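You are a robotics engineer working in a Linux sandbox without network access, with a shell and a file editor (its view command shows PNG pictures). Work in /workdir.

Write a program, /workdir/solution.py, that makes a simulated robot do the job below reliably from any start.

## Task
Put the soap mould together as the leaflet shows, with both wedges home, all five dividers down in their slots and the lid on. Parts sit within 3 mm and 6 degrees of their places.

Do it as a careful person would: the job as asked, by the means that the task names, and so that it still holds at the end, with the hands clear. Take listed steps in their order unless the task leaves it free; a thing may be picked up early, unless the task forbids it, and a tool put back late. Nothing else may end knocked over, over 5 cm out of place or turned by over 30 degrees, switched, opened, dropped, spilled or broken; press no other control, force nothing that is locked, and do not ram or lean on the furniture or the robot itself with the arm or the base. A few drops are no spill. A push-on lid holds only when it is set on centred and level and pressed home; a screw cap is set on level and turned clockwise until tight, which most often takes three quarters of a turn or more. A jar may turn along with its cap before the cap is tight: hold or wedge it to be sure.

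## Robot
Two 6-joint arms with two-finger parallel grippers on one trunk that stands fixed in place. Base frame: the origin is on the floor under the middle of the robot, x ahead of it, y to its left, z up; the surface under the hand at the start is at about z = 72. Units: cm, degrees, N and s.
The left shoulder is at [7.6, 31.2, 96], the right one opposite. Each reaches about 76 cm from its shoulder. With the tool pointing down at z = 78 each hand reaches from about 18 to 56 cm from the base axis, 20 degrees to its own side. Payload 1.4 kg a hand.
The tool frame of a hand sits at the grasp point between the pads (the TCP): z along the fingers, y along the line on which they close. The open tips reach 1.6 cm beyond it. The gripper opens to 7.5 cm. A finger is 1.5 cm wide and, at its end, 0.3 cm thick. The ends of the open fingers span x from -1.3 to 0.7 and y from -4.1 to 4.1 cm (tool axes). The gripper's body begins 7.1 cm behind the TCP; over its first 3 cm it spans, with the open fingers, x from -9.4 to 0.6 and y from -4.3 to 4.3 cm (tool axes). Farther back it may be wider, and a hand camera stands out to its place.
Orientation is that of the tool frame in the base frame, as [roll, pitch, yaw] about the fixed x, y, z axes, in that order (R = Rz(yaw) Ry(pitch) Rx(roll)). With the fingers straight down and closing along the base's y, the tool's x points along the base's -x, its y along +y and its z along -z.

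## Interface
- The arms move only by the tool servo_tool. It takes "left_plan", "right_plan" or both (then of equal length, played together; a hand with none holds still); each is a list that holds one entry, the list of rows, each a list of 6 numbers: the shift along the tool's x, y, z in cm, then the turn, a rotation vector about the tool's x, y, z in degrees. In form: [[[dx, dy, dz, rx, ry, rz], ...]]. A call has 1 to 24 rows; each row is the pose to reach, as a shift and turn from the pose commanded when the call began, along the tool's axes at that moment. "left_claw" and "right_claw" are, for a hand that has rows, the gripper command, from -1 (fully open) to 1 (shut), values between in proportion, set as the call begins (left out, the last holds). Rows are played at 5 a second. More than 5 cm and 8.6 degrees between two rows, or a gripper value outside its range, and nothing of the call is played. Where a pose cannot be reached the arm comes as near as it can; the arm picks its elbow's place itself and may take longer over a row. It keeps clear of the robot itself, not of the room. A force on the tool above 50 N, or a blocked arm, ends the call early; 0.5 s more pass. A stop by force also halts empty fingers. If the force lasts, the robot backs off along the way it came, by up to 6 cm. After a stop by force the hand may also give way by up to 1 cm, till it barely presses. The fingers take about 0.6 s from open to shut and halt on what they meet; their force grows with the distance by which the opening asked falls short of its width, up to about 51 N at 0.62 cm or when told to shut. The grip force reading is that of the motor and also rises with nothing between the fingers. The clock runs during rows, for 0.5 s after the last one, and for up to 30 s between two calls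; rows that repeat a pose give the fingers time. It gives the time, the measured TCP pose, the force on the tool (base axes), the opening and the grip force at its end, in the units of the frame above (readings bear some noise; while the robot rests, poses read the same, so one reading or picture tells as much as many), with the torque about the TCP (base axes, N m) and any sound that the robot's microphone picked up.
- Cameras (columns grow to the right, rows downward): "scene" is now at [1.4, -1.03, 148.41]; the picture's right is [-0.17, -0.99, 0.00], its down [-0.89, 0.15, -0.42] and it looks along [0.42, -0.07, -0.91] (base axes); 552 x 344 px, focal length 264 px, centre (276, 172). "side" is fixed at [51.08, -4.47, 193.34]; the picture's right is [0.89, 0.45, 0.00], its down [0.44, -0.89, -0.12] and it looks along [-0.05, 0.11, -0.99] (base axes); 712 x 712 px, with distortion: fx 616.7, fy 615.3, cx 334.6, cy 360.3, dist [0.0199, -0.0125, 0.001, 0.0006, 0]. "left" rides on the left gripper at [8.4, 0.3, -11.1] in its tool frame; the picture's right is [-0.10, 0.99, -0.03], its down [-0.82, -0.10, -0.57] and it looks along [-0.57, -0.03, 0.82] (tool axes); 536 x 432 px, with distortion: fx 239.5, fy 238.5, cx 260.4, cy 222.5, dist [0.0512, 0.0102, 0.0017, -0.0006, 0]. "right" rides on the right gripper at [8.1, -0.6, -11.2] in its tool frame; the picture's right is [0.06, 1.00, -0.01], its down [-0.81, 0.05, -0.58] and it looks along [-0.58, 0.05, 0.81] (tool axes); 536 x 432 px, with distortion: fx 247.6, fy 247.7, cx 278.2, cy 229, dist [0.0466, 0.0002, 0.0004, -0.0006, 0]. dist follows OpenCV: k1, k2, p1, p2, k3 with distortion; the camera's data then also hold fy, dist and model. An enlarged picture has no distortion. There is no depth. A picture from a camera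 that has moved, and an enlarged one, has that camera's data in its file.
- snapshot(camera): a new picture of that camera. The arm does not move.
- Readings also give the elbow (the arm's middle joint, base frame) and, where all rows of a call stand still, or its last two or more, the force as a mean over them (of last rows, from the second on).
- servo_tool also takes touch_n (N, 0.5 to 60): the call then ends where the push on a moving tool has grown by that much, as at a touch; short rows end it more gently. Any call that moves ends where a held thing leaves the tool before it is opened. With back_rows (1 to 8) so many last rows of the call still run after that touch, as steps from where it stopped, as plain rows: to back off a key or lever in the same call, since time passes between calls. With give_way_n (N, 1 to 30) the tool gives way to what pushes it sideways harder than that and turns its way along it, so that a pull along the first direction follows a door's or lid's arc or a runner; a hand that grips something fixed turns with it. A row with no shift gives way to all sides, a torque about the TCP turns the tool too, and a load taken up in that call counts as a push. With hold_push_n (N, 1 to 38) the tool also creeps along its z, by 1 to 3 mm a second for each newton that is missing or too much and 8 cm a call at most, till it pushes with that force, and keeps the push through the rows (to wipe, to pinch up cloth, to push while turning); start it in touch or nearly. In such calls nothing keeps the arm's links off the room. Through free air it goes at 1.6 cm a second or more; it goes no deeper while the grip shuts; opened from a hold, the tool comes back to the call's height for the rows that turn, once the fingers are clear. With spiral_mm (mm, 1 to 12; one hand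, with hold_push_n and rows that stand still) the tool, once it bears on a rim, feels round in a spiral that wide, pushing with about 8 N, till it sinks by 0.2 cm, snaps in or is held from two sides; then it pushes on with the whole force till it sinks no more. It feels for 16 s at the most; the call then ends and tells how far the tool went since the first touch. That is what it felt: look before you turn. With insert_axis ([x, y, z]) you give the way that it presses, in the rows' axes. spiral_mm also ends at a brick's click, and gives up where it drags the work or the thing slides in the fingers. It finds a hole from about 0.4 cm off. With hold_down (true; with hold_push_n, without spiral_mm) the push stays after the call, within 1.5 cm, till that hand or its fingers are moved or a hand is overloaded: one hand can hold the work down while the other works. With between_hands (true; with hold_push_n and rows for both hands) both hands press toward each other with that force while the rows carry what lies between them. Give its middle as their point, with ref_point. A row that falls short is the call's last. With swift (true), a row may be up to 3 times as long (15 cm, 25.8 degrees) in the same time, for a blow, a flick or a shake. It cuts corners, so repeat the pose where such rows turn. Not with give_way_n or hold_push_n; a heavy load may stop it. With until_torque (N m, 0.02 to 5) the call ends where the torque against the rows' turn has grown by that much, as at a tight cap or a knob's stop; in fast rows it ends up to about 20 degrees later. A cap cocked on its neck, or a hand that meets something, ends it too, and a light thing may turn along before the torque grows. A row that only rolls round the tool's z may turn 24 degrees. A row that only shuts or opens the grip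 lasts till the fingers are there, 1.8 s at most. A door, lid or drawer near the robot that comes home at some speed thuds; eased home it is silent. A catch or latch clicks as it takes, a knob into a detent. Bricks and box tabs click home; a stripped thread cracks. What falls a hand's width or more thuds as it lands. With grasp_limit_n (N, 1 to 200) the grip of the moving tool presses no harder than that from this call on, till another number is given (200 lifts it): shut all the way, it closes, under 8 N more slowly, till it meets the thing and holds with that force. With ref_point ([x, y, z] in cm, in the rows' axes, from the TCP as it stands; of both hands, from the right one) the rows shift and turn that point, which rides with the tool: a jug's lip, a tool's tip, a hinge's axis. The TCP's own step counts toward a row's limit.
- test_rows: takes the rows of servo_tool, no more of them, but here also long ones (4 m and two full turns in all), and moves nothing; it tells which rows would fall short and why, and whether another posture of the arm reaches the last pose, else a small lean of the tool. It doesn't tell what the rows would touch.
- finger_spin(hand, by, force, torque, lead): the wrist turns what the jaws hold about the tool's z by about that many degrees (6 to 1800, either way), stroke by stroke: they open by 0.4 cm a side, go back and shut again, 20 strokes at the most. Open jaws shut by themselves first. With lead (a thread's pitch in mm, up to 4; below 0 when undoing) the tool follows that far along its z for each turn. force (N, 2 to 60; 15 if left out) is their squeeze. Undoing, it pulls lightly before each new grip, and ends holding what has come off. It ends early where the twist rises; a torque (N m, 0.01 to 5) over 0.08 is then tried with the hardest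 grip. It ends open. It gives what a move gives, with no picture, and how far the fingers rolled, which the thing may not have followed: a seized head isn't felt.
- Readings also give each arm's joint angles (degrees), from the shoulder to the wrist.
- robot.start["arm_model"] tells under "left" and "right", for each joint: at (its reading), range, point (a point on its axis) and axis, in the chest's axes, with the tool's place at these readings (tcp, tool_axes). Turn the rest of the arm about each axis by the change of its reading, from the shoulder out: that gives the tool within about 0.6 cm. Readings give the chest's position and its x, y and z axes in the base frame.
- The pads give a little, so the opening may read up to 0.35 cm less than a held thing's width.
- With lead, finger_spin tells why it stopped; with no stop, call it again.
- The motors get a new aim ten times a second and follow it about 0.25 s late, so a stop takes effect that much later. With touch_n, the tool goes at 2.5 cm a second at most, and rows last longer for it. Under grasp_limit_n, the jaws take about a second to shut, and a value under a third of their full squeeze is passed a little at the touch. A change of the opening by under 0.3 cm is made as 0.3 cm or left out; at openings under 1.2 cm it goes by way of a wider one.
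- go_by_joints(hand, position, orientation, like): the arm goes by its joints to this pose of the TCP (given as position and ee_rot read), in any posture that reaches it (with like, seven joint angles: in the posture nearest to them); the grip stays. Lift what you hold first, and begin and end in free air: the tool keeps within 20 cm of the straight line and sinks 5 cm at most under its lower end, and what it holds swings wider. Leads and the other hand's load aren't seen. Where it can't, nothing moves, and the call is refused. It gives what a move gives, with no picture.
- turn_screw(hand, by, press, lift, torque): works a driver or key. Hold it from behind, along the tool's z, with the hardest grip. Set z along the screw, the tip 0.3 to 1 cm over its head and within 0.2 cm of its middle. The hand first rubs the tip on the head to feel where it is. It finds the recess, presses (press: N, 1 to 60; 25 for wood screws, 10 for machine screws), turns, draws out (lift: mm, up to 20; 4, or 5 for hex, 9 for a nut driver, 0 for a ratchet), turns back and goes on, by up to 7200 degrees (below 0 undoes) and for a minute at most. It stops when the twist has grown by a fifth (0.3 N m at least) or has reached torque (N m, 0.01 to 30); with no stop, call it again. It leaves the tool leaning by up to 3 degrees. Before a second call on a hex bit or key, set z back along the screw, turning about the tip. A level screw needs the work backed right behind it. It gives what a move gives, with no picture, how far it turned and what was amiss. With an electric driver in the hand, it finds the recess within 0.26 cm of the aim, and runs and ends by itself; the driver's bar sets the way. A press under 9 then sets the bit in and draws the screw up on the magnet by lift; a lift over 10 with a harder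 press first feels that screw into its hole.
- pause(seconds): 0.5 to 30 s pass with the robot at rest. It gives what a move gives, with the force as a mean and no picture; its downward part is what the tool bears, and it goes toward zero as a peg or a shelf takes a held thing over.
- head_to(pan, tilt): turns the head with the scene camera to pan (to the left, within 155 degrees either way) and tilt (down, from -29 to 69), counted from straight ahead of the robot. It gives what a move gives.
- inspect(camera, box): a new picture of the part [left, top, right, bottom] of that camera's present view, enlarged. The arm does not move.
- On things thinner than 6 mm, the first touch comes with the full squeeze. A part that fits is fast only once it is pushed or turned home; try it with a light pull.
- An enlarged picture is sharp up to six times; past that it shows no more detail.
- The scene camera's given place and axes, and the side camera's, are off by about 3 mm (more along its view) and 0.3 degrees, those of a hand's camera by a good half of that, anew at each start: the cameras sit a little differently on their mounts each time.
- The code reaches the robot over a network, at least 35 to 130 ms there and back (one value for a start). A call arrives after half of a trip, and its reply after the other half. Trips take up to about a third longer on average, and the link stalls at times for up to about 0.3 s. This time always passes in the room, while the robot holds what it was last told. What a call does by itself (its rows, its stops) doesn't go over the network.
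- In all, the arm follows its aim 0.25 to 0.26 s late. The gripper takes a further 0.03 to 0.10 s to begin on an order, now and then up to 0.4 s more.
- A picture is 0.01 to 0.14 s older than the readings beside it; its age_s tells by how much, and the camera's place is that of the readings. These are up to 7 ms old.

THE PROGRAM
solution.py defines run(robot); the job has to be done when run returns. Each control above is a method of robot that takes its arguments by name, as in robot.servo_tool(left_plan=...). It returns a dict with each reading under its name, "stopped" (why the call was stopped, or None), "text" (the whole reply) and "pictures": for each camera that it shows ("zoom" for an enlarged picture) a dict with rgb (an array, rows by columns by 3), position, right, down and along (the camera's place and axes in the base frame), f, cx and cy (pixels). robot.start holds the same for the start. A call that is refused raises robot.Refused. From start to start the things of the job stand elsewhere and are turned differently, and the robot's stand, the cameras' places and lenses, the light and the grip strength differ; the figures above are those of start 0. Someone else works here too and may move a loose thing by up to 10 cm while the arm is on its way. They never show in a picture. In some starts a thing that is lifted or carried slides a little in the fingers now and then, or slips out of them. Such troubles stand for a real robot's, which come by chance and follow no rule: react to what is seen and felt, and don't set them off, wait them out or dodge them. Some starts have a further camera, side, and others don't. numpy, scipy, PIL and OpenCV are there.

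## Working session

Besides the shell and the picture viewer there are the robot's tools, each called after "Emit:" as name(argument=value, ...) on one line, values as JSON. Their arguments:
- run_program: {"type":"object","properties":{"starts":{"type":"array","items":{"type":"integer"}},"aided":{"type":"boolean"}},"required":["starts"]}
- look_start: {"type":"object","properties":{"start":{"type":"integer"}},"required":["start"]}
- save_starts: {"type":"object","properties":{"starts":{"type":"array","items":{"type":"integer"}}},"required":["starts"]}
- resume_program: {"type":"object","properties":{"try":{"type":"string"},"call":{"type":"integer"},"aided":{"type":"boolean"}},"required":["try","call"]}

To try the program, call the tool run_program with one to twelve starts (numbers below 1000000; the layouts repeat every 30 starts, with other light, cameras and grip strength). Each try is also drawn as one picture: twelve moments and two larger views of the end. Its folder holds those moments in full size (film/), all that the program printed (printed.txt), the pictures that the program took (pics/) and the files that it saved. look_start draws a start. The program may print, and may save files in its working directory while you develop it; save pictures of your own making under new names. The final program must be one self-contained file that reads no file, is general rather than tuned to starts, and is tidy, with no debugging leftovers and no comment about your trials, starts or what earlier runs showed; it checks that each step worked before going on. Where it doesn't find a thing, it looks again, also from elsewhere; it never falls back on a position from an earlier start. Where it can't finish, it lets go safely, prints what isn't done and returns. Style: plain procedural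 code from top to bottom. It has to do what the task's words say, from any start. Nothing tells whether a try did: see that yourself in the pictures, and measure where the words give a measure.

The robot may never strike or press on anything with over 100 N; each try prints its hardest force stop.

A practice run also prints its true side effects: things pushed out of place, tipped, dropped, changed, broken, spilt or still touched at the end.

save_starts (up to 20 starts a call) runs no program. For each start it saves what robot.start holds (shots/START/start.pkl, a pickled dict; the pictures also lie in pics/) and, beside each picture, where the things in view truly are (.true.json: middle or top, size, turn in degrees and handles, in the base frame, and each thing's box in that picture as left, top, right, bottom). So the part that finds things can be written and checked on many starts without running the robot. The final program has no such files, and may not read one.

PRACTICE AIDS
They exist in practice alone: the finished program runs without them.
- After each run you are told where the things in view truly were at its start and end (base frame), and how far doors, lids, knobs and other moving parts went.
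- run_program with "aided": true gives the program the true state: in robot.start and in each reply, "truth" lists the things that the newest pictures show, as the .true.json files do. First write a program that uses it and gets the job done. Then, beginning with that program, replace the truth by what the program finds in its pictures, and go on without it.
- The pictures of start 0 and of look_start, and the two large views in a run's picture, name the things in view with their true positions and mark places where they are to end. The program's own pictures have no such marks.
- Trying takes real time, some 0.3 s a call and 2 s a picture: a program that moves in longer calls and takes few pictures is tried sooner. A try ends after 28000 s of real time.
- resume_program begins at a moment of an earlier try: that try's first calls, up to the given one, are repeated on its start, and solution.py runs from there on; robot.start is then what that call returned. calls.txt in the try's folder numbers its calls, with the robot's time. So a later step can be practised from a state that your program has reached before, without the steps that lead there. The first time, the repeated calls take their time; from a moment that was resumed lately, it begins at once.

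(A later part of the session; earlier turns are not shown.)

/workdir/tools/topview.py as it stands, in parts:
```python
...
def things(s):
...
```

View /workdir/tmp/a.png

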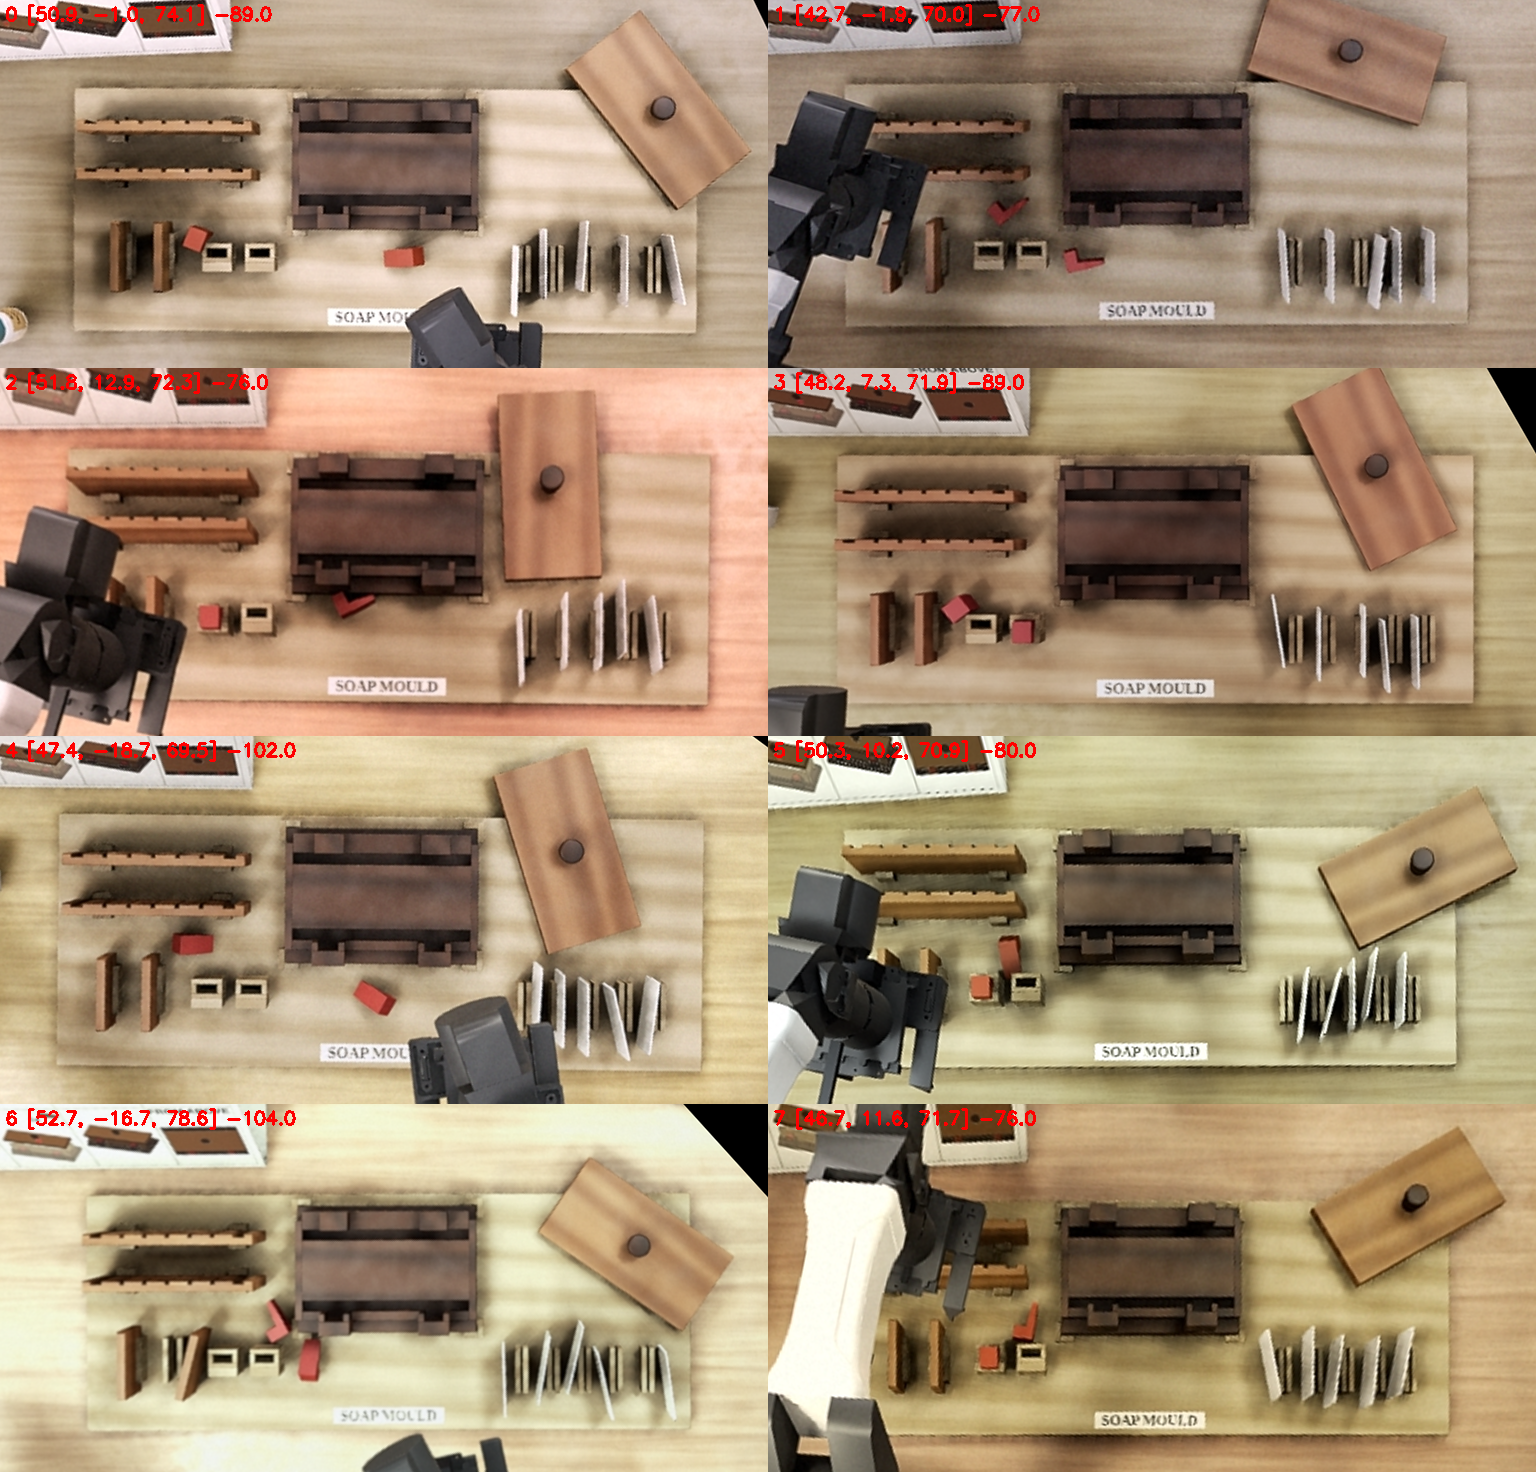

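View /workdir/tmp/b.png

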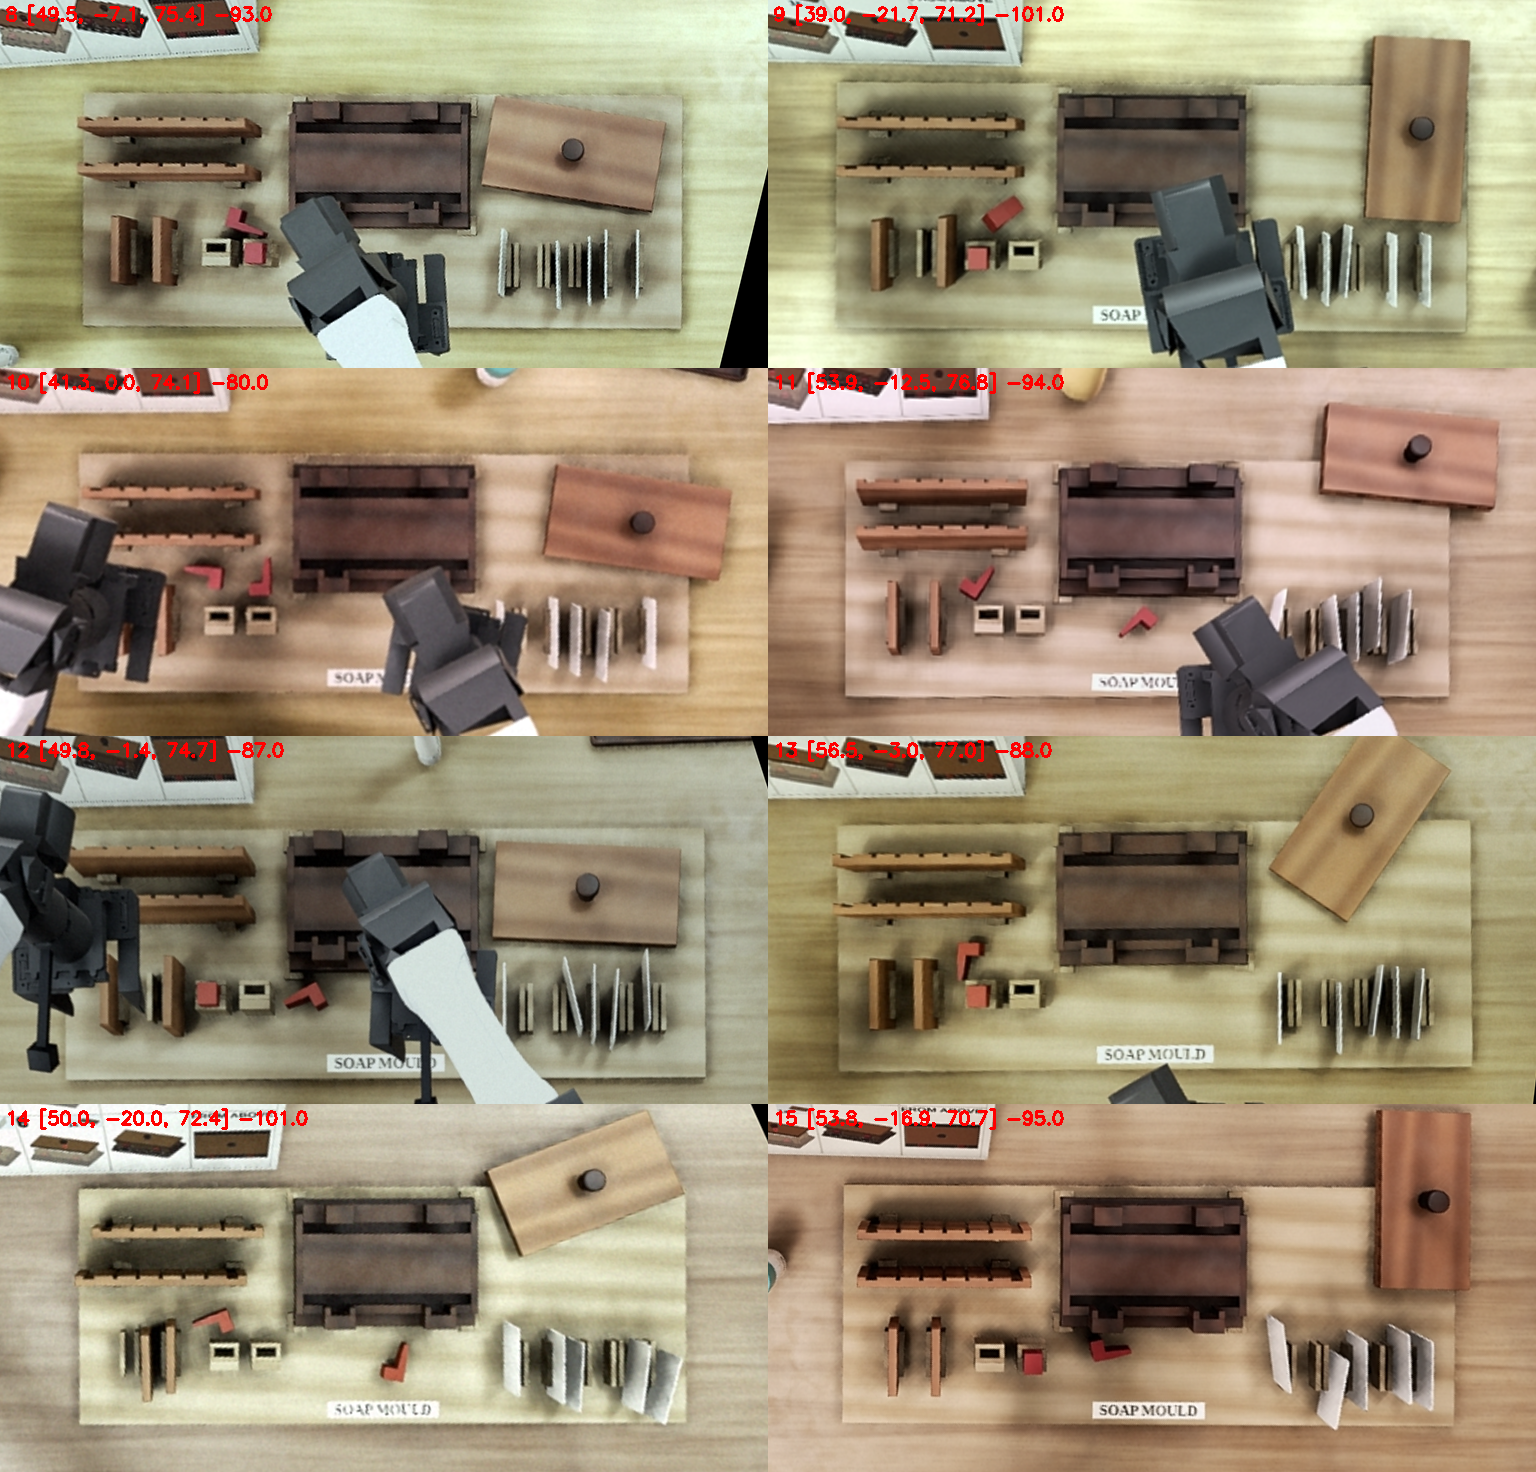

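```bash
cd /workdir; python3 tools/topview.py tmp/c.png 16 17 18 19 20 21 22 23;python3 tools/topview.py tmp/d.png 24 25 26 27 28 29; cat > tools/rel.py <<'E'
import sys;sys.path.insert(0,'tools')
from topview import *
np.set_printoptions(precision=2,suppress=True,linewidth=200)
for s in range(30):
    T=things(s);b=[t for t in T if t['name']=='mould board']
    if not b: print(s,'no board');continue
    b=b[0];a=np.radians(b['yaw']);u=np.array([np.cos(a),np.sin(a),0]);v=np.array([-np.sin(a),np.cos(a),0]);k=b['size'][0]/79.1
    out=[]
    for t in T:
        d=np.array(t['centre'])-b['centre']
        if t['name'] in('slotted side','end board','mould base'):
            out.append(f"{t['name'][:4]}({d@u/k:.1f},{d@v/k:.1f},{(t['yaw']-b['yaw'])%360:.0f},{t['tilt']})")
        if t['name']=='divider' and t['tilt']: out.append('DIVTILT%s'%t['tilt'])
    m=[t['centre'] for t in T if t['name']=='mould base']
    print(s,f'{k:.3f}',b['size'],b['yaw'],m,' '.join(out),[t['name'] for t in T if 'mould' not in t['name'] and t['name'] not in ('divider','wedge','end board','slotted side')])
E
python3 tools/rel.py
```

```text
17 list index out of range
0 1.000 [79.1, 30.9, 4.1] -89.0 [[56.6, -1.0, 75.4]] slot(-26.4,10.2,180,0) slot(-26.4,4.4,180,0) end (-32.8,-5.7,180,0) end (-27.5,-5.7,180,0) moul(0.1,5.7,0,0) ['roll-on deodorant']
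1 1.000 [79.1, 30.9, 4.2] -77.0 [[48.4, -0.5, 71.3]] slot(-26.6,10.0,180,0) slot(-26.6,4.3,180,0) end (-32.9,-5.9,180,0) end (-27.5,-5.9,180,0) moul(-0.1,5.9,0,0) []
2 1.029 [81.4, 31.8, 4.3] -76.0 [] slot(-26.5,10.4,180,0) slot(-26.5,4.6,180,0) end (-32.9,-5.5,180,0) end (-27.6,-5.5,180,0) ['toothpaste tube']
3 1.018 [80.5, 31.4, 4.1] -89.0 [[54.1, 7.4, 73.2]] slot(-26.6,10.2,180,0) slot(-26.6,4.4,180,0) end (-32.8,-5.7,180,0) end (-27.5,-5.7,180,0) moul(0.0,5.8,0,0) ['cotton bud box']
4 1.035 [81.9, 32.0, 4.1] -102.0 [[53.2, -20.0, 70.8]] slot(-26.5,10.3,180,0) slot(-26.4,4.5,180,0) end (-32.8,-5.6,180,0) end (-27.5,-5.7,180,0) moul(0.1,5.7,0,0) ['cotton bud box']
5 0.981 [77.6, 30.3, 4.4] -80.0 [[55.9, 11.2, 72.3]] slot(-26.5,10.0,180,0) slot(-26.5,4.2,180,0) end (-32.7,-6.0,180,0) end (-27.4,-6.0,180,0) moul(-0.0,5.8,0,0) []
6 0.972 [76.9, 30.0, 4.3] -104.0 [[58.1, -18.0, 80.0]] slot(-26.6,10.0,180,0) slot(-26.6,4.2,180,0) end (-32.8,-5.9,180,0) end (-24.6,-6.1,166,0) moul(-0.0,5.7,0,0) []
7 0.963 [76.2, 29.7, 4.3] -76.0 [[52.1, 13.0, 73.1]] slot(-26.6,10.2,180,0) slot(-26.5,4.4,180,0) end (-32.9,-5.7,180,0) end (-27.5,-5.8,180,0) moul(-0.1,5.8,0,0) ['limescale remover spray bottle', 'toothpaste tube']
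8 0.961 [76.0, 29.6, 4.4] -93.0 [[55.1, -7.4, 76.8]] slot(-26.5,10.2,180,0) slot(-26.5,4.4,180,0) end (-32.8,-5.7,180,0) end (-27.5,-5.7,180,0) moul(0.0,5.8,0,0) ['toothpaste tube']
9 1.013 [80.1, 31.3, 4.1] -101.0 [[44.8, -22.9, 72.5]] slot(-26.4,10.3,180,0) slot(-26.5,4.5,180,0) end (-32.8,-5.6,180,0) end (-24.9,-5.2,179,0) moul(0.1,5.8,0,0) []
10 0.982 [77.7, 30.3, 4.3] -80.0 [[46.9, 1.0, 75.4]] slot(-26.5,10.3,180,0) slot(-26.5,4.5,180,0) end (-32.8,-5.7,180,0) end (-27.5,-5.7,180,0) moul(-0.0,5.8,0,0) ['roll-on deodorant', 'roll-on deodorant']
11 0.971 [76.8, 30.0, 4.1] -94.0 [[59.5, -12.8, 78.1]] slot(-26.5,10.1,180,0) slot(-26.5,4.3,180,0) end (-32.8,-5.8,180,0) end (-27.5,-5.8,180,0) moul(-0.1,5.8,0,0) ['conditioner bottle']
12 1.024 [81.0, 31.6, 4.4] -87.0 [[55.7, -1.1, 76.1]] slot(-26.6,10.0,180,0) slot(-26.6,4.2,180,0) end (-32.8,-5.9,180,0) end (-25.3,-6.1,179,0) moul(0.0,5.8,0,0) ['conditioner bottle']
13 1.020 [80.7, 31.5, 4.3] -88.0 [[62.4, -2.7, 78.4]] slot(-26.6,10.0,180,0) slot(-26.5,4.2,180,0) end (-32.8,-6.0,180,0) end (-27.5,-6.0,180,0) moul(-0.1,5.8,0,0) []
14 0.973 [77.0, 30.1, 4.3] -101.0 [[55.6, -21.0, 73.7]] slot(-26.6,10.0,180,0) slot(-28.7,4.1,180,0) end (-30.6,-6.9,182,0) end (-27.5,-5.9,180,0) moul(-0.1,5.8,0,0) []
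15 0.986 [78.0, 30.4, 4.4] -95.0 [[59.5, -17.5, 72.1]] slot(-26.5,10.3,180,0) slot(-26.5,4.5,180,0) end (-32.8,-5.5,180,0) end (-27.5,-5.6,180,0) moul(0.1,5.8,0,0) ['roll-on deodorant']
16 0.975 [77.1, 30.1, 4.2] -94.0 [[47.9, -1.5, 74.0]] slot(-26.5,10.3,180,0) slot(-26.5,4.5,180,0) end (-32.8,-5.6,180,0) end (-27.6,-5.6,180,0) moul(0.0,5.9,0,0) []
17 no board
18 1.024 [81.0, 31.6, 4.2] -100.0 [[60.8, -5.4, 71.4]] slot(-26.6,10.1,180,0) slot(-26.5,4.3,180,0) end (-32.8,-5.8,180,0) end (-27.5,-5.7,180,0) moul(-0.0,5.8,0,0) []
19 0.957 [75.7, 29.6, 4.2] -98.0 [[50.8, -9.3, 72.5]] slot(-26.6,9.9,180,0) slot(-26.5,4.1,180,0) end (-32.8,-6.1,180,0) end (-27.4,-6.1,180,0) moul(-0.1,5.8,0,0) []
20 1.035 [81.9, 32.0, 4.3] -83.0 [[55.5, -5.4, 71.3]] slot(-26.6,10.0,180,0) slot(-26.5,4.1,180,0) end (-32.8,-6.0,180,0) end (-27.4,-6.0,180,0) moul(-0.1,5.8,0,0) []
21 0.982 [77.7, 30.3, 4.2] -93.0 [[49.6, -9.9, 74.4]] slot(-26.6,9.9,180,0) slot(-26.6,4.2,180,0) end (-32.8,-6.0,180,0) end (-27.5,-5.9,180,0) moul(-0.1,5.7,0,0) []
22 1.033 [81.7, 31.9, 4.3] -75.0 [[53.1, 16.6, 73.7]] slot(-26.5,10.2,180,0) slot(-26.5,4.4,180,0) end (-32.8,-5.7,180,0) end (-27.5,-5.8,180,0) moul(0.1,5.8,0,0) []
23 0.958 [75.8, 29.6, 4.4] -90.0 [[61.7, -2.7, 77.5]] slot(-26.6,10.0,180,0) slot(-26.6,4.2,180,0) end (-32.8,-6.1,180,0) end (-27.4,-5.9,180,0) moul(-0.1,5.8,0,0) []
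24 1.034 [81.8, 31.9, 4.2] -98.0 [[53.8, -11.8, 77.1]] slot(-26.6,9.9,180,0) slot(-26.6,4.2,180,0) end (-32.8,-6.0,180,0) end (-27.5,-5.9,180,0) moul(-0.0,5.8,0,0) ['toothpaste tube']
25 1.015 [80.3, 31.3, 4.1] -85.0 [[57.0, 9.6, 72.6]] slot(-26.6,9.9,180,0) slot(-26.5,4.1,180,0) end (-32.8,-6.0,180,0) end (-27.4,-6.0,180,0) moul(0.0,5.7,0,0) []
26 0.970 [76.7, 29.9, 4.3] -77.0 [[50.7, 13.9, 69.9]] slot(-26.5,10.0,180,0) slot(-26.5,4.2,180,0) end (-29.9,-6.5,180,0) end (-27.4,-5.9,180,0) moul(0.0,5.7,0,0) ['cotton bud box']
27 0.966 [76.4, 29.8, 4.2] -90.0 [[63.5, -1.9, 78.3]] slot(-26.5,10.2,180,0) slot(-26.5,4.5,180,0) end (-32.8,-5.6,180,0) end (-27.5,-5.7,180,0) moul(0.0,5.8,0,0) ['toothpaste tube', 'shampoo flask']
28 0.996 [78.8, 30.7, 4.2] -77.0 [[49.8, 0.1, 71.7]] slot(-26.6,9.9,180,0) slot(-26.5,4.2,180,0) end (-32.8,-6.0,180,0) end (-27.5,-6.0,180,0) moul(-0.0,5.8,0,0) ['body wash flask']
29 1.014 [80.2, 31.3, 4.3] -95.0 [[56.1, -3.6, 72.1]] slot(-26.5,10.2,180,0) slot(-26.5,4.4,180,0) end (-32.9,-5.7,180,0) end (-27.5,-5.8,180,0) moul(-0.0,5.7,0,0) []
```

```bash
cd /workdir; python3 -c "
import cv2
a=cv2.imread('tmp/c.png');b=cv2.imread('tmp/d.png')
import numpy as np
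cv2.imwrite('tmp/c2.png',cv2.resize(np.vstack([a,b]),None,fx=0.75,fy=0.75,interpolation=cv2.INTER_AREA))"
cat > solution.py <<'E'
import numpy as np
def run(robot):
    r=robot.inspect(camera='side',box=[470,150,710,400])
    print(r['text'],{k:v for k,v in r['pictures']['zoom'].items() if k!='rgb'},r['pictures']['zoom']['rgb'].shape)
    r=robot.inspect(camera='side',box=[290,350,450,510])
    r=robot.inspect(camera='side',box=[330,225,490,385])
    r=robot.inspect(camera='scene',box=[5,0,195,118])
    print(r['text'],{k:v for k,v in r['pictures']['zoom'].items() if k!='rgb'},r['pictures']['zoom']['rgb'].shape)
    r=robot.inspect(camera='scene',box=[120,100,220,190])
    r=robot.inspect(camera='scene',box=[200,85,300,175])
    print(r['text'],{k:v for k,v in r['pictures']['zoom'].items() if k!='rgb'},r['pictures']['zoom']['rgb'].shape)
    r=robot.servo_tool(right_plan=[[[0,-4*i,0,0,0,0] for i in range(1,8)]])
    print(r['text'],list(r['pictures']), list(r))
    r=robot.inspect(camera='scene',box=[200,85,300,175])
    r=robot.inspect(camera='scene',box=[0,0,552,344])
    print(r['text'],{k:v for k,v in r['pictures']['zoom'].items() if k!='rgb'},r['pictures']['zoom']['rgb'].shape)
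    r=robot.inspect(camera='right',box=[150,100,400,300])
    print(r['text'],{k:v for k,v in r['pictures']['zoom'].items() if k!='rgb'},r['pictures']['zoom']['rgb'].shape)
    r=robot.head_to(pan=0,tilt=50)
    print(r['text'],list(r['pictures']))
    r=robot.snapshot(camera='left')
    print(r['text'],list(r['pictures']),r.get('truth'))
    print([a for a in dir(robot) if not a.startswith('_')])
E
```

```text
(no output)
```

View /workdir/tmp/c2.png

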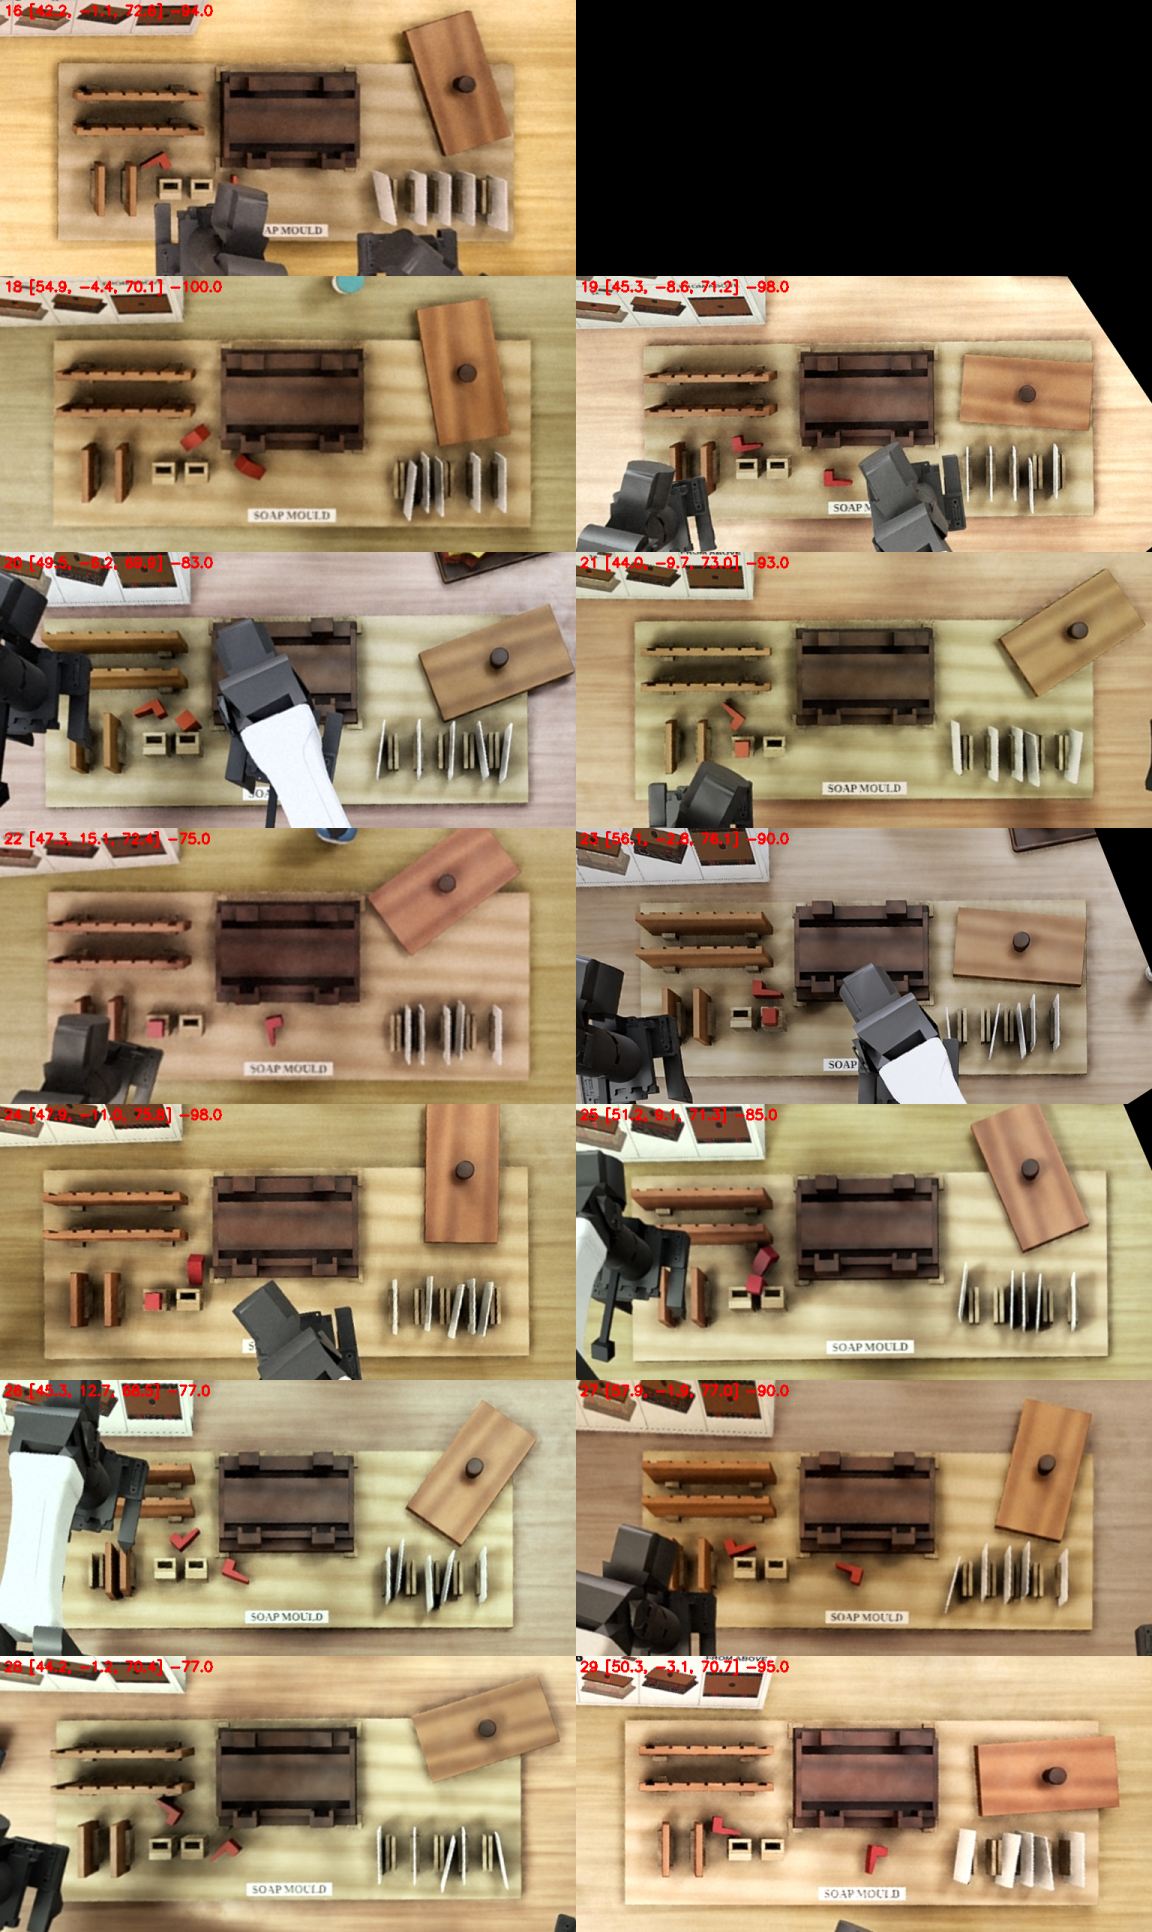

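Emit:
run_program(starts=[0], aided=true)

```text
start 0: the program ran to its end; ended at 4 s after 12 calls; force stops 0; side effects: none; picture: runs/003_start0/film.png
truly, at the start (base frame, cm): slotted side middle [60.6, 25.6, 76.2], turned 91.0 degrees; slotted side middle [54.8, 25.5, 76.2], turned 91.0 degrees; end board middle [44.6, 31.7, 75.7], turned 91.0 degrees; end board middle [44.7, 26.4, 75.7], turned 91.0 degrees; divider middle [42.5, -17.3, 75.7], turned 89.0 degrees; divider middle [44.7, -20.8, 75.7], turned 91.0 degrees; divider middle [45.8, -25.5, 75.7], turned 87.0 degrees; divider middle [44.0, -30.6, 75.7], turned 91.0 degrees; divider middle [44.3, -36.9, 75.7], turned 102.0 degrees; wedge middle [45.0, -3.5, 73.8], turned 6.0 degrees; wedge middle [47.0, 22.0, 75.4], turned -111.0 degrees; mould lid middle [64.1, -35.1, 75.1], turned -141.0 degrees; roll-on deodorant middle [35.5, 46.4, 77.4], turned 59.0 degrees; mould board middle [50.9, -1.0, 74.1], turned -89.0 degrees; mould base middle [56.6, -1.0, 75.4], turned -89.0 degrees
truly, at the end (base frame, cm): slotted side middle [60.6, 25.6, 76.2], turned 91.0 degrees; slotted side middle [54.8, 25.5, 76.2], turned 91.0 degrees; end board middle [44.6, 31.7, 75.7], turned 91.0 degrees; end board middle [44.7, 26.4, 75.7], turned 91.0 degrees; divider middle [42.5, -17.3, 75.7], turned 89.0 degrees; divider middle [44.7, -20.8, 75.7], turned 91.0 degrees; divider middle [45.8, -25.5, 75.7], turned 87.0 degrees; divider middle [44.0, -30.6, 75.7], turned 91.0 degrees; divider middle [44.3, -36.9, 75.7], turned 102.0 degrees; wedge middle [45.0, -3.5, 73.8], turned 6.0 degrees; wedge middle [47.0, 22.0, 75.4], turned -111.0 degrees; mould lid middle [64.1, -35.1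, 75.1], turned -141.0 degrees; roll-on deodorant middle [35.5, 46.4, 77.4], turned 59.0 degrees
74.4, 'cy': 278.5, 'age_s': 0.045} (434, 536, 3)
t: 4.2
left_position: [24.74, 48.23, 100.12]
left_ee_rot: [179.1, 0.1, -179.9]
left_wrist_force: [0.1, 0.5, -0.4]
left_wrist_torque: [0.0, -0.02, 0.0]
left_opening: 7.51
left_grasp_force: 0.1
left_joint angles: [-37.9, 4.4, 0.0, 95.2, 79.8, 90.6, -37.9]
left_elbow: [9.2, 32.49, 122.3]
right_position: [31.38, -39.02, 95.24]
right_ee_rot: [-179.7, -0.4, 180.0]
right_wrist_force: [-1.8, 0.8, -1.0]
right_wrist_torque: [-0.02, 0.01, 0.01]
right_opening: 7.51
right_grasp_force: 0.2
right_joint angles: [-16.7, 9.1, 0.0, 101.1, 70.1, 90.3, -16.7]
right_elbow: [11.89, -31.79, 122.11]
chest position: [0.0, 0.01, 96.02]
chest axes: [[1.0, 0.0, 0.0], [0.0, 1.0, 0.0], [0.0, 0.0, 1.0]]
head pan, tilt: [0.1, 50.0] []
taken ['left'] [{'name': 'slotted side', 'centre': [60.6, 25.6, 76.2], 'size': [21.2, 1.4, 6.1], 'yaw': 91.0, 'tilt': 0, 'foot_top_z': [73.1, 79.3]}, {'name': 'slotted side', 'centre': [54.8, 25.5, 76.2], 'size': [21.2, 1.4, 6.1], 'yaw': 91.0, 'tilt': 0, 'foot_top_z': [73.1, 79.3]}, {'name': 'end board', 'centre': [44.6, 31.7, 75.7], 'size': [1.2, 8.6, 5.0], 'yaw': 91.0, 'tilt': 0, 'foot_top_z': [73.1, 78.2]}, {'name': 'end board', 'centre': [44.7, 26.4, 75.7], 'size': [1.2, 8.6, 5.0], 'yaw': 91.0, 'tilt': 0, 'foot_top_z': [73.1, 78.2]}, {'name': 'divider', 'centre': [42.5, -17.3, 75.7], 'size': [0.3, 8.6, 5.0], 'yaw': 89.0, 'tilt': 0, 'foot_top_z': [73.1, 78.2]}, {'name': 'divider', 'centre': [44.7, -20.8, 75.7], 'size': [0.3, 8.6, 5.0], 'yaw': 91.0, 'tilt': 0, 'foot_top_z': [73.1, 78.2]}, {'name': 'divider', 'centre': [45.8, -25.5, 75.7], 'size': [0.3, 8.6, 5.0], 'yaw': 87.0, 'tilt': 0, 'foot_top_z': [73.1, 78.2]}, {'name': 'divider',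 'centre': [44.0, -30.6, 75.7], 'size': [0.3, 8.6, 5.0], 'yaw': 91.0, 'tilt': 0, 'foot_top_z': [73.1, 78.2]}, {'name': 'divider', 'centre': [44.3, -36.9, 75.7], 'size': [0.3, 8.6, 5.0], 'yaw': 102.0, 'tilt': 0, 'foot_top_z': [73.1, 78.2]}, {'name': 'wedge', 'centre': [45.0, -3.5, 73.8], 'size': [2.3, 2.6, 4.5], 'yaw': 6.0, 'tilt': 56, 'foot_top_z': [71.5, 76.1]}, {'name': 'wedge', 'centre': [47.0, 22.0, 75.4], 'size': [2.3, 2.6, 4.5], 'yaw': -111.0, 'tilt': 0, 'foot_top_z': [73.1, 77.6]}, {'name': 'mould lid', 'centre': [64.1, -35.1, 75.1], 'size': [22.6, 11.8, 3.9], 'yaw': -141.0, 'tilt': 0, 'foot_top_z': [73.1, 77.1]}, {'name': 'roll-on deodorant', 'centre': [35.5, 46.4, 77.4], 'size': [4.2, 4.2, 10.7], 'yaw': 59.0, 'tilt': 0, 'foot_top_z': [72.0, 82.8]}]
['Refused', 'start']
```

```bash
cd /workdir; ls -R runs/003_start0; cat runs/003_start0/calls.txt; cut -c1-600 runs/003_start0/printed.txt | head -40
```

```text
runs/003_start0:
calls.txt
film
film.png
pics
printed.txt
solution.py

runs/003_start0/film:
00_0s.png
01_0s.png
02_0s.png
03_0s.png
04_0s.png
05_0s.png
06_4s.png
07_4s.png
08_4s.png
09_4s.png
10_4s.png
11_4s.png

runs/003_start0/pics:
000_left.json
000_left.png
000_right.json
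000_right.png
000_scene.json
000_scene.png
000_side.json
000_side.png
001_zoom.json
001_zoom.png
002_zoom.json
002_zoom.png
003_zoom.json
003_zoom.png
004_zoom.json
004_zoom.png
005_zoom.json
005_zoom.png
006_zoom.json
006_zoom.png
008_zoom.json
008_zoom.png
009_zoom.json
009_zoom.png
010_zoom.json
010_zoom.png
012_left.json
012_left.png
1 0.1 s inspect
2 0.2 s inspect
3 0.3 s inspect
4 0.4 s inspect
5 0.5 s inspect
6 0.6 s inspect
7 2.6 s servo_tool
8 2.7 s inspect
9 2.7 s inspect
10 3.0 s inspect
11 4.2 s head_to
12 4.3 s snapshot
2.85 times; it has an f, cx and cy of its own {'position': array([ 51.08,  -4.47, 193.34]), 'right': array([0.8943, 0.4475, 0.    ]), 'down': array([ 0.4444, -0.8881, -0.1179]), 'along': array([-0.0528,  0.1054, -0.993 ]), 'f': 1755.9, 'cx': -366.0, 'cy': 598.8, 'age_s': 0.099} (712, 712, 3)
2.90 times; it has an f, cx and cy of its own {'position': array([  1.4 ,  -1.03, 148.41]), 'right': array([-0.1691, -0.9856,  0.    ]), 'down': array([-0.8925,  0.1532, -0.4242]), 'along': array([ 0.4181, -0.0717, -0.9056]), 'f': 766.3, 'cx': 787.3, 'cy': 499.7, 'age_s': 0.038} (344, 552, 3)
3.82 times; it has an f, cx and cy of its own {'position': array([  1.4 ,  -1.03, 148.41]), 'right': array([-0.1691, -0.9856,  0.    ]), 'down': array([-0.8925,  0.1532, -0.4242]), 'along': array([ 0.4181, -0.0717, -0.9056]), 'f': 1008.2, 'cx': 375.4, 'cy': 332.5, 'age_s': 0.028} (344, 552, 3)
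t: 2.6
left_position: [24.75, 48.22, 100.12]
left_ee_rot: [179.1, 0.1, 180.0]
left_wrist_force: [-0.1, -0.6, -0.2]
left_wrist_torque: [0.01, 0.03, -0.03]
left_opening: 7.51
left_grasp_force: 0.1
left_joint angles: [-37.9, 4.4, 0.0, 95.2, 79.8, 90.6, -37.9]
left_elbow: [9.2, 32.49, 122.3]
right_position: [31.37, -39.05, 95.23]
right_ee_rot: [-179.8, -0.4, 180.0]
right_wrist_force: [-2.1, 0.9, -0.8]
right_wrist_torque: [-0.03, 0.02, 0.0]
right_opening: 7.51
right_grasp_force: 0.0
right_joint angles: [-16.7, 9.1, 0.0, 101.1, 70.1, 90.3, -16.7]
right_elbow: [11.89, -31.79, 122.11]
right joints allow a turn about the tool's z of: [140.0, -100.0]
chest position: [0.0, 0.01, 96.02]
chest axes: [[1.0, 0.0, 0.0], [0.0, 1.0, 0.0], [0.0, 0.0, 1.0]]
head pan, tilt: [-9.7, 64.9] [] ['stopped', 'text', 't', 'left_position', 'left_ee_rot', 'left_wrist_force', 'left_wrist_torque', 'left_opening', 'left_grasp_force', 'left_joint angles', 'left_elbow', 'right_position', 'right_ee_rot', 'right_wrist_force', 'right_wrist_torque', 'right_opening', 'right_grasp_force', 'right_joint angles', 'right_elbow', "right joints allow a turn about the tool's z of", 'chest position', 'chest axes', 'head pan, tilt', 'truth', 'pictures']
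1.00 times; it has an f, cx and cy of its own {'position': array([  1.4 ,  -1.03, 148.41]), 'right': array([-0.1692, -0.9856,  0.    ]), 'down': array([-0.8925,  0.1532, -0.4242]), 'along': array([ 0.4181, -0.0718, -0.9056]), 'f': 263.8, 'cx': 276.0, 'cy': 172.0, 'age_s': 0.033} (344, 552, 3)
2.17 times; it has an f, cx and cy of its own {'position': array([ 23.22, -39.6 , 106.49]), 'right': array([-0.0641,  0.9979,  0.005 ]), 'down': array([0.8146, 0.0493, 0.5779]), 'along': array([ 0.5765,  0.0411, -0.8161]), 'f': 537.4, 'cx': 274.4, 'cy': 278.5, 'age_s': 0.045} (434, 536, 3)
t: 4.2
left_position: [24.74, 48.23, 100.12]
left_ee_rot: [179.1, 0.1, -179.9]
left_wrist_force: [0.1, 0.5, -0.4]
left_wrist_torque: [0.0, -0.02, 0.0]
left_opening: 7.51
left_grasp_force: 0.1
left_joint angles: [-37.9, 4.4, 0.0, 95.2, 79.8, 90.6, -37.9]
left_elbow: [9.2, 32.49, 122.3]
right_position: [31.38, -39.02, 95.24]
right_ee_rot: [-179.7, -0.4, 180.0]
right_wrist_force: [-1.8, 0.8, -1.0]
right_wrist_torque: [-0.02, 0.01, 0.01]
right_opening: 7.51
```

```bash
cd /workdir; cat > tools/mont.py <<'E'
import sys,cv2,numpy as np,glob,os
# mont.py out cols scale files...
out=sys.argv[1];cols=int(sys.argv[2]);sc=float(sys.argv[3]);fs=sys.argv[4:]
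ims=[cv2.imread(f) for f in fs]
ims=[cv2.resize(i,None,fx=sc,fy=sc,interpolation=cv2.INTER_CUBIC if sc>1 else cv2.INTER_AREA) for i in ims]
H=max(i.shape[0] for i in ims);W=max(i.shape[1] for i in ims)
rows=(len(ims)+cols-1)//cols
M=np.zeros((rows*H,cols*W,3),np.uint8)
for k,i in enumerate(ims):
    cv2.putText(i,os.path.basename(fs[k])[:-4],(3,14),0,0.5,(0,255,255),1)
    M[k//cols*H:k//cols*H+i.shape[0],k%cols*W:k%cols*W+i.shape[1]]=i
cv2.imwrite(out,M)
E
P=runs/003_start0/pics; python3 tools/mont.py tmp/a.png 2 1 $P/001_zoom.png $P/002_zoom.png $P/003_zoom.png;  python3 tools/mont.py tmp/b.png 2 1.4 $P/004_zoom.png $P/005_zoom.png $P/008_zoom.png $P/010_zoom.png
```

```text
(no output)
```

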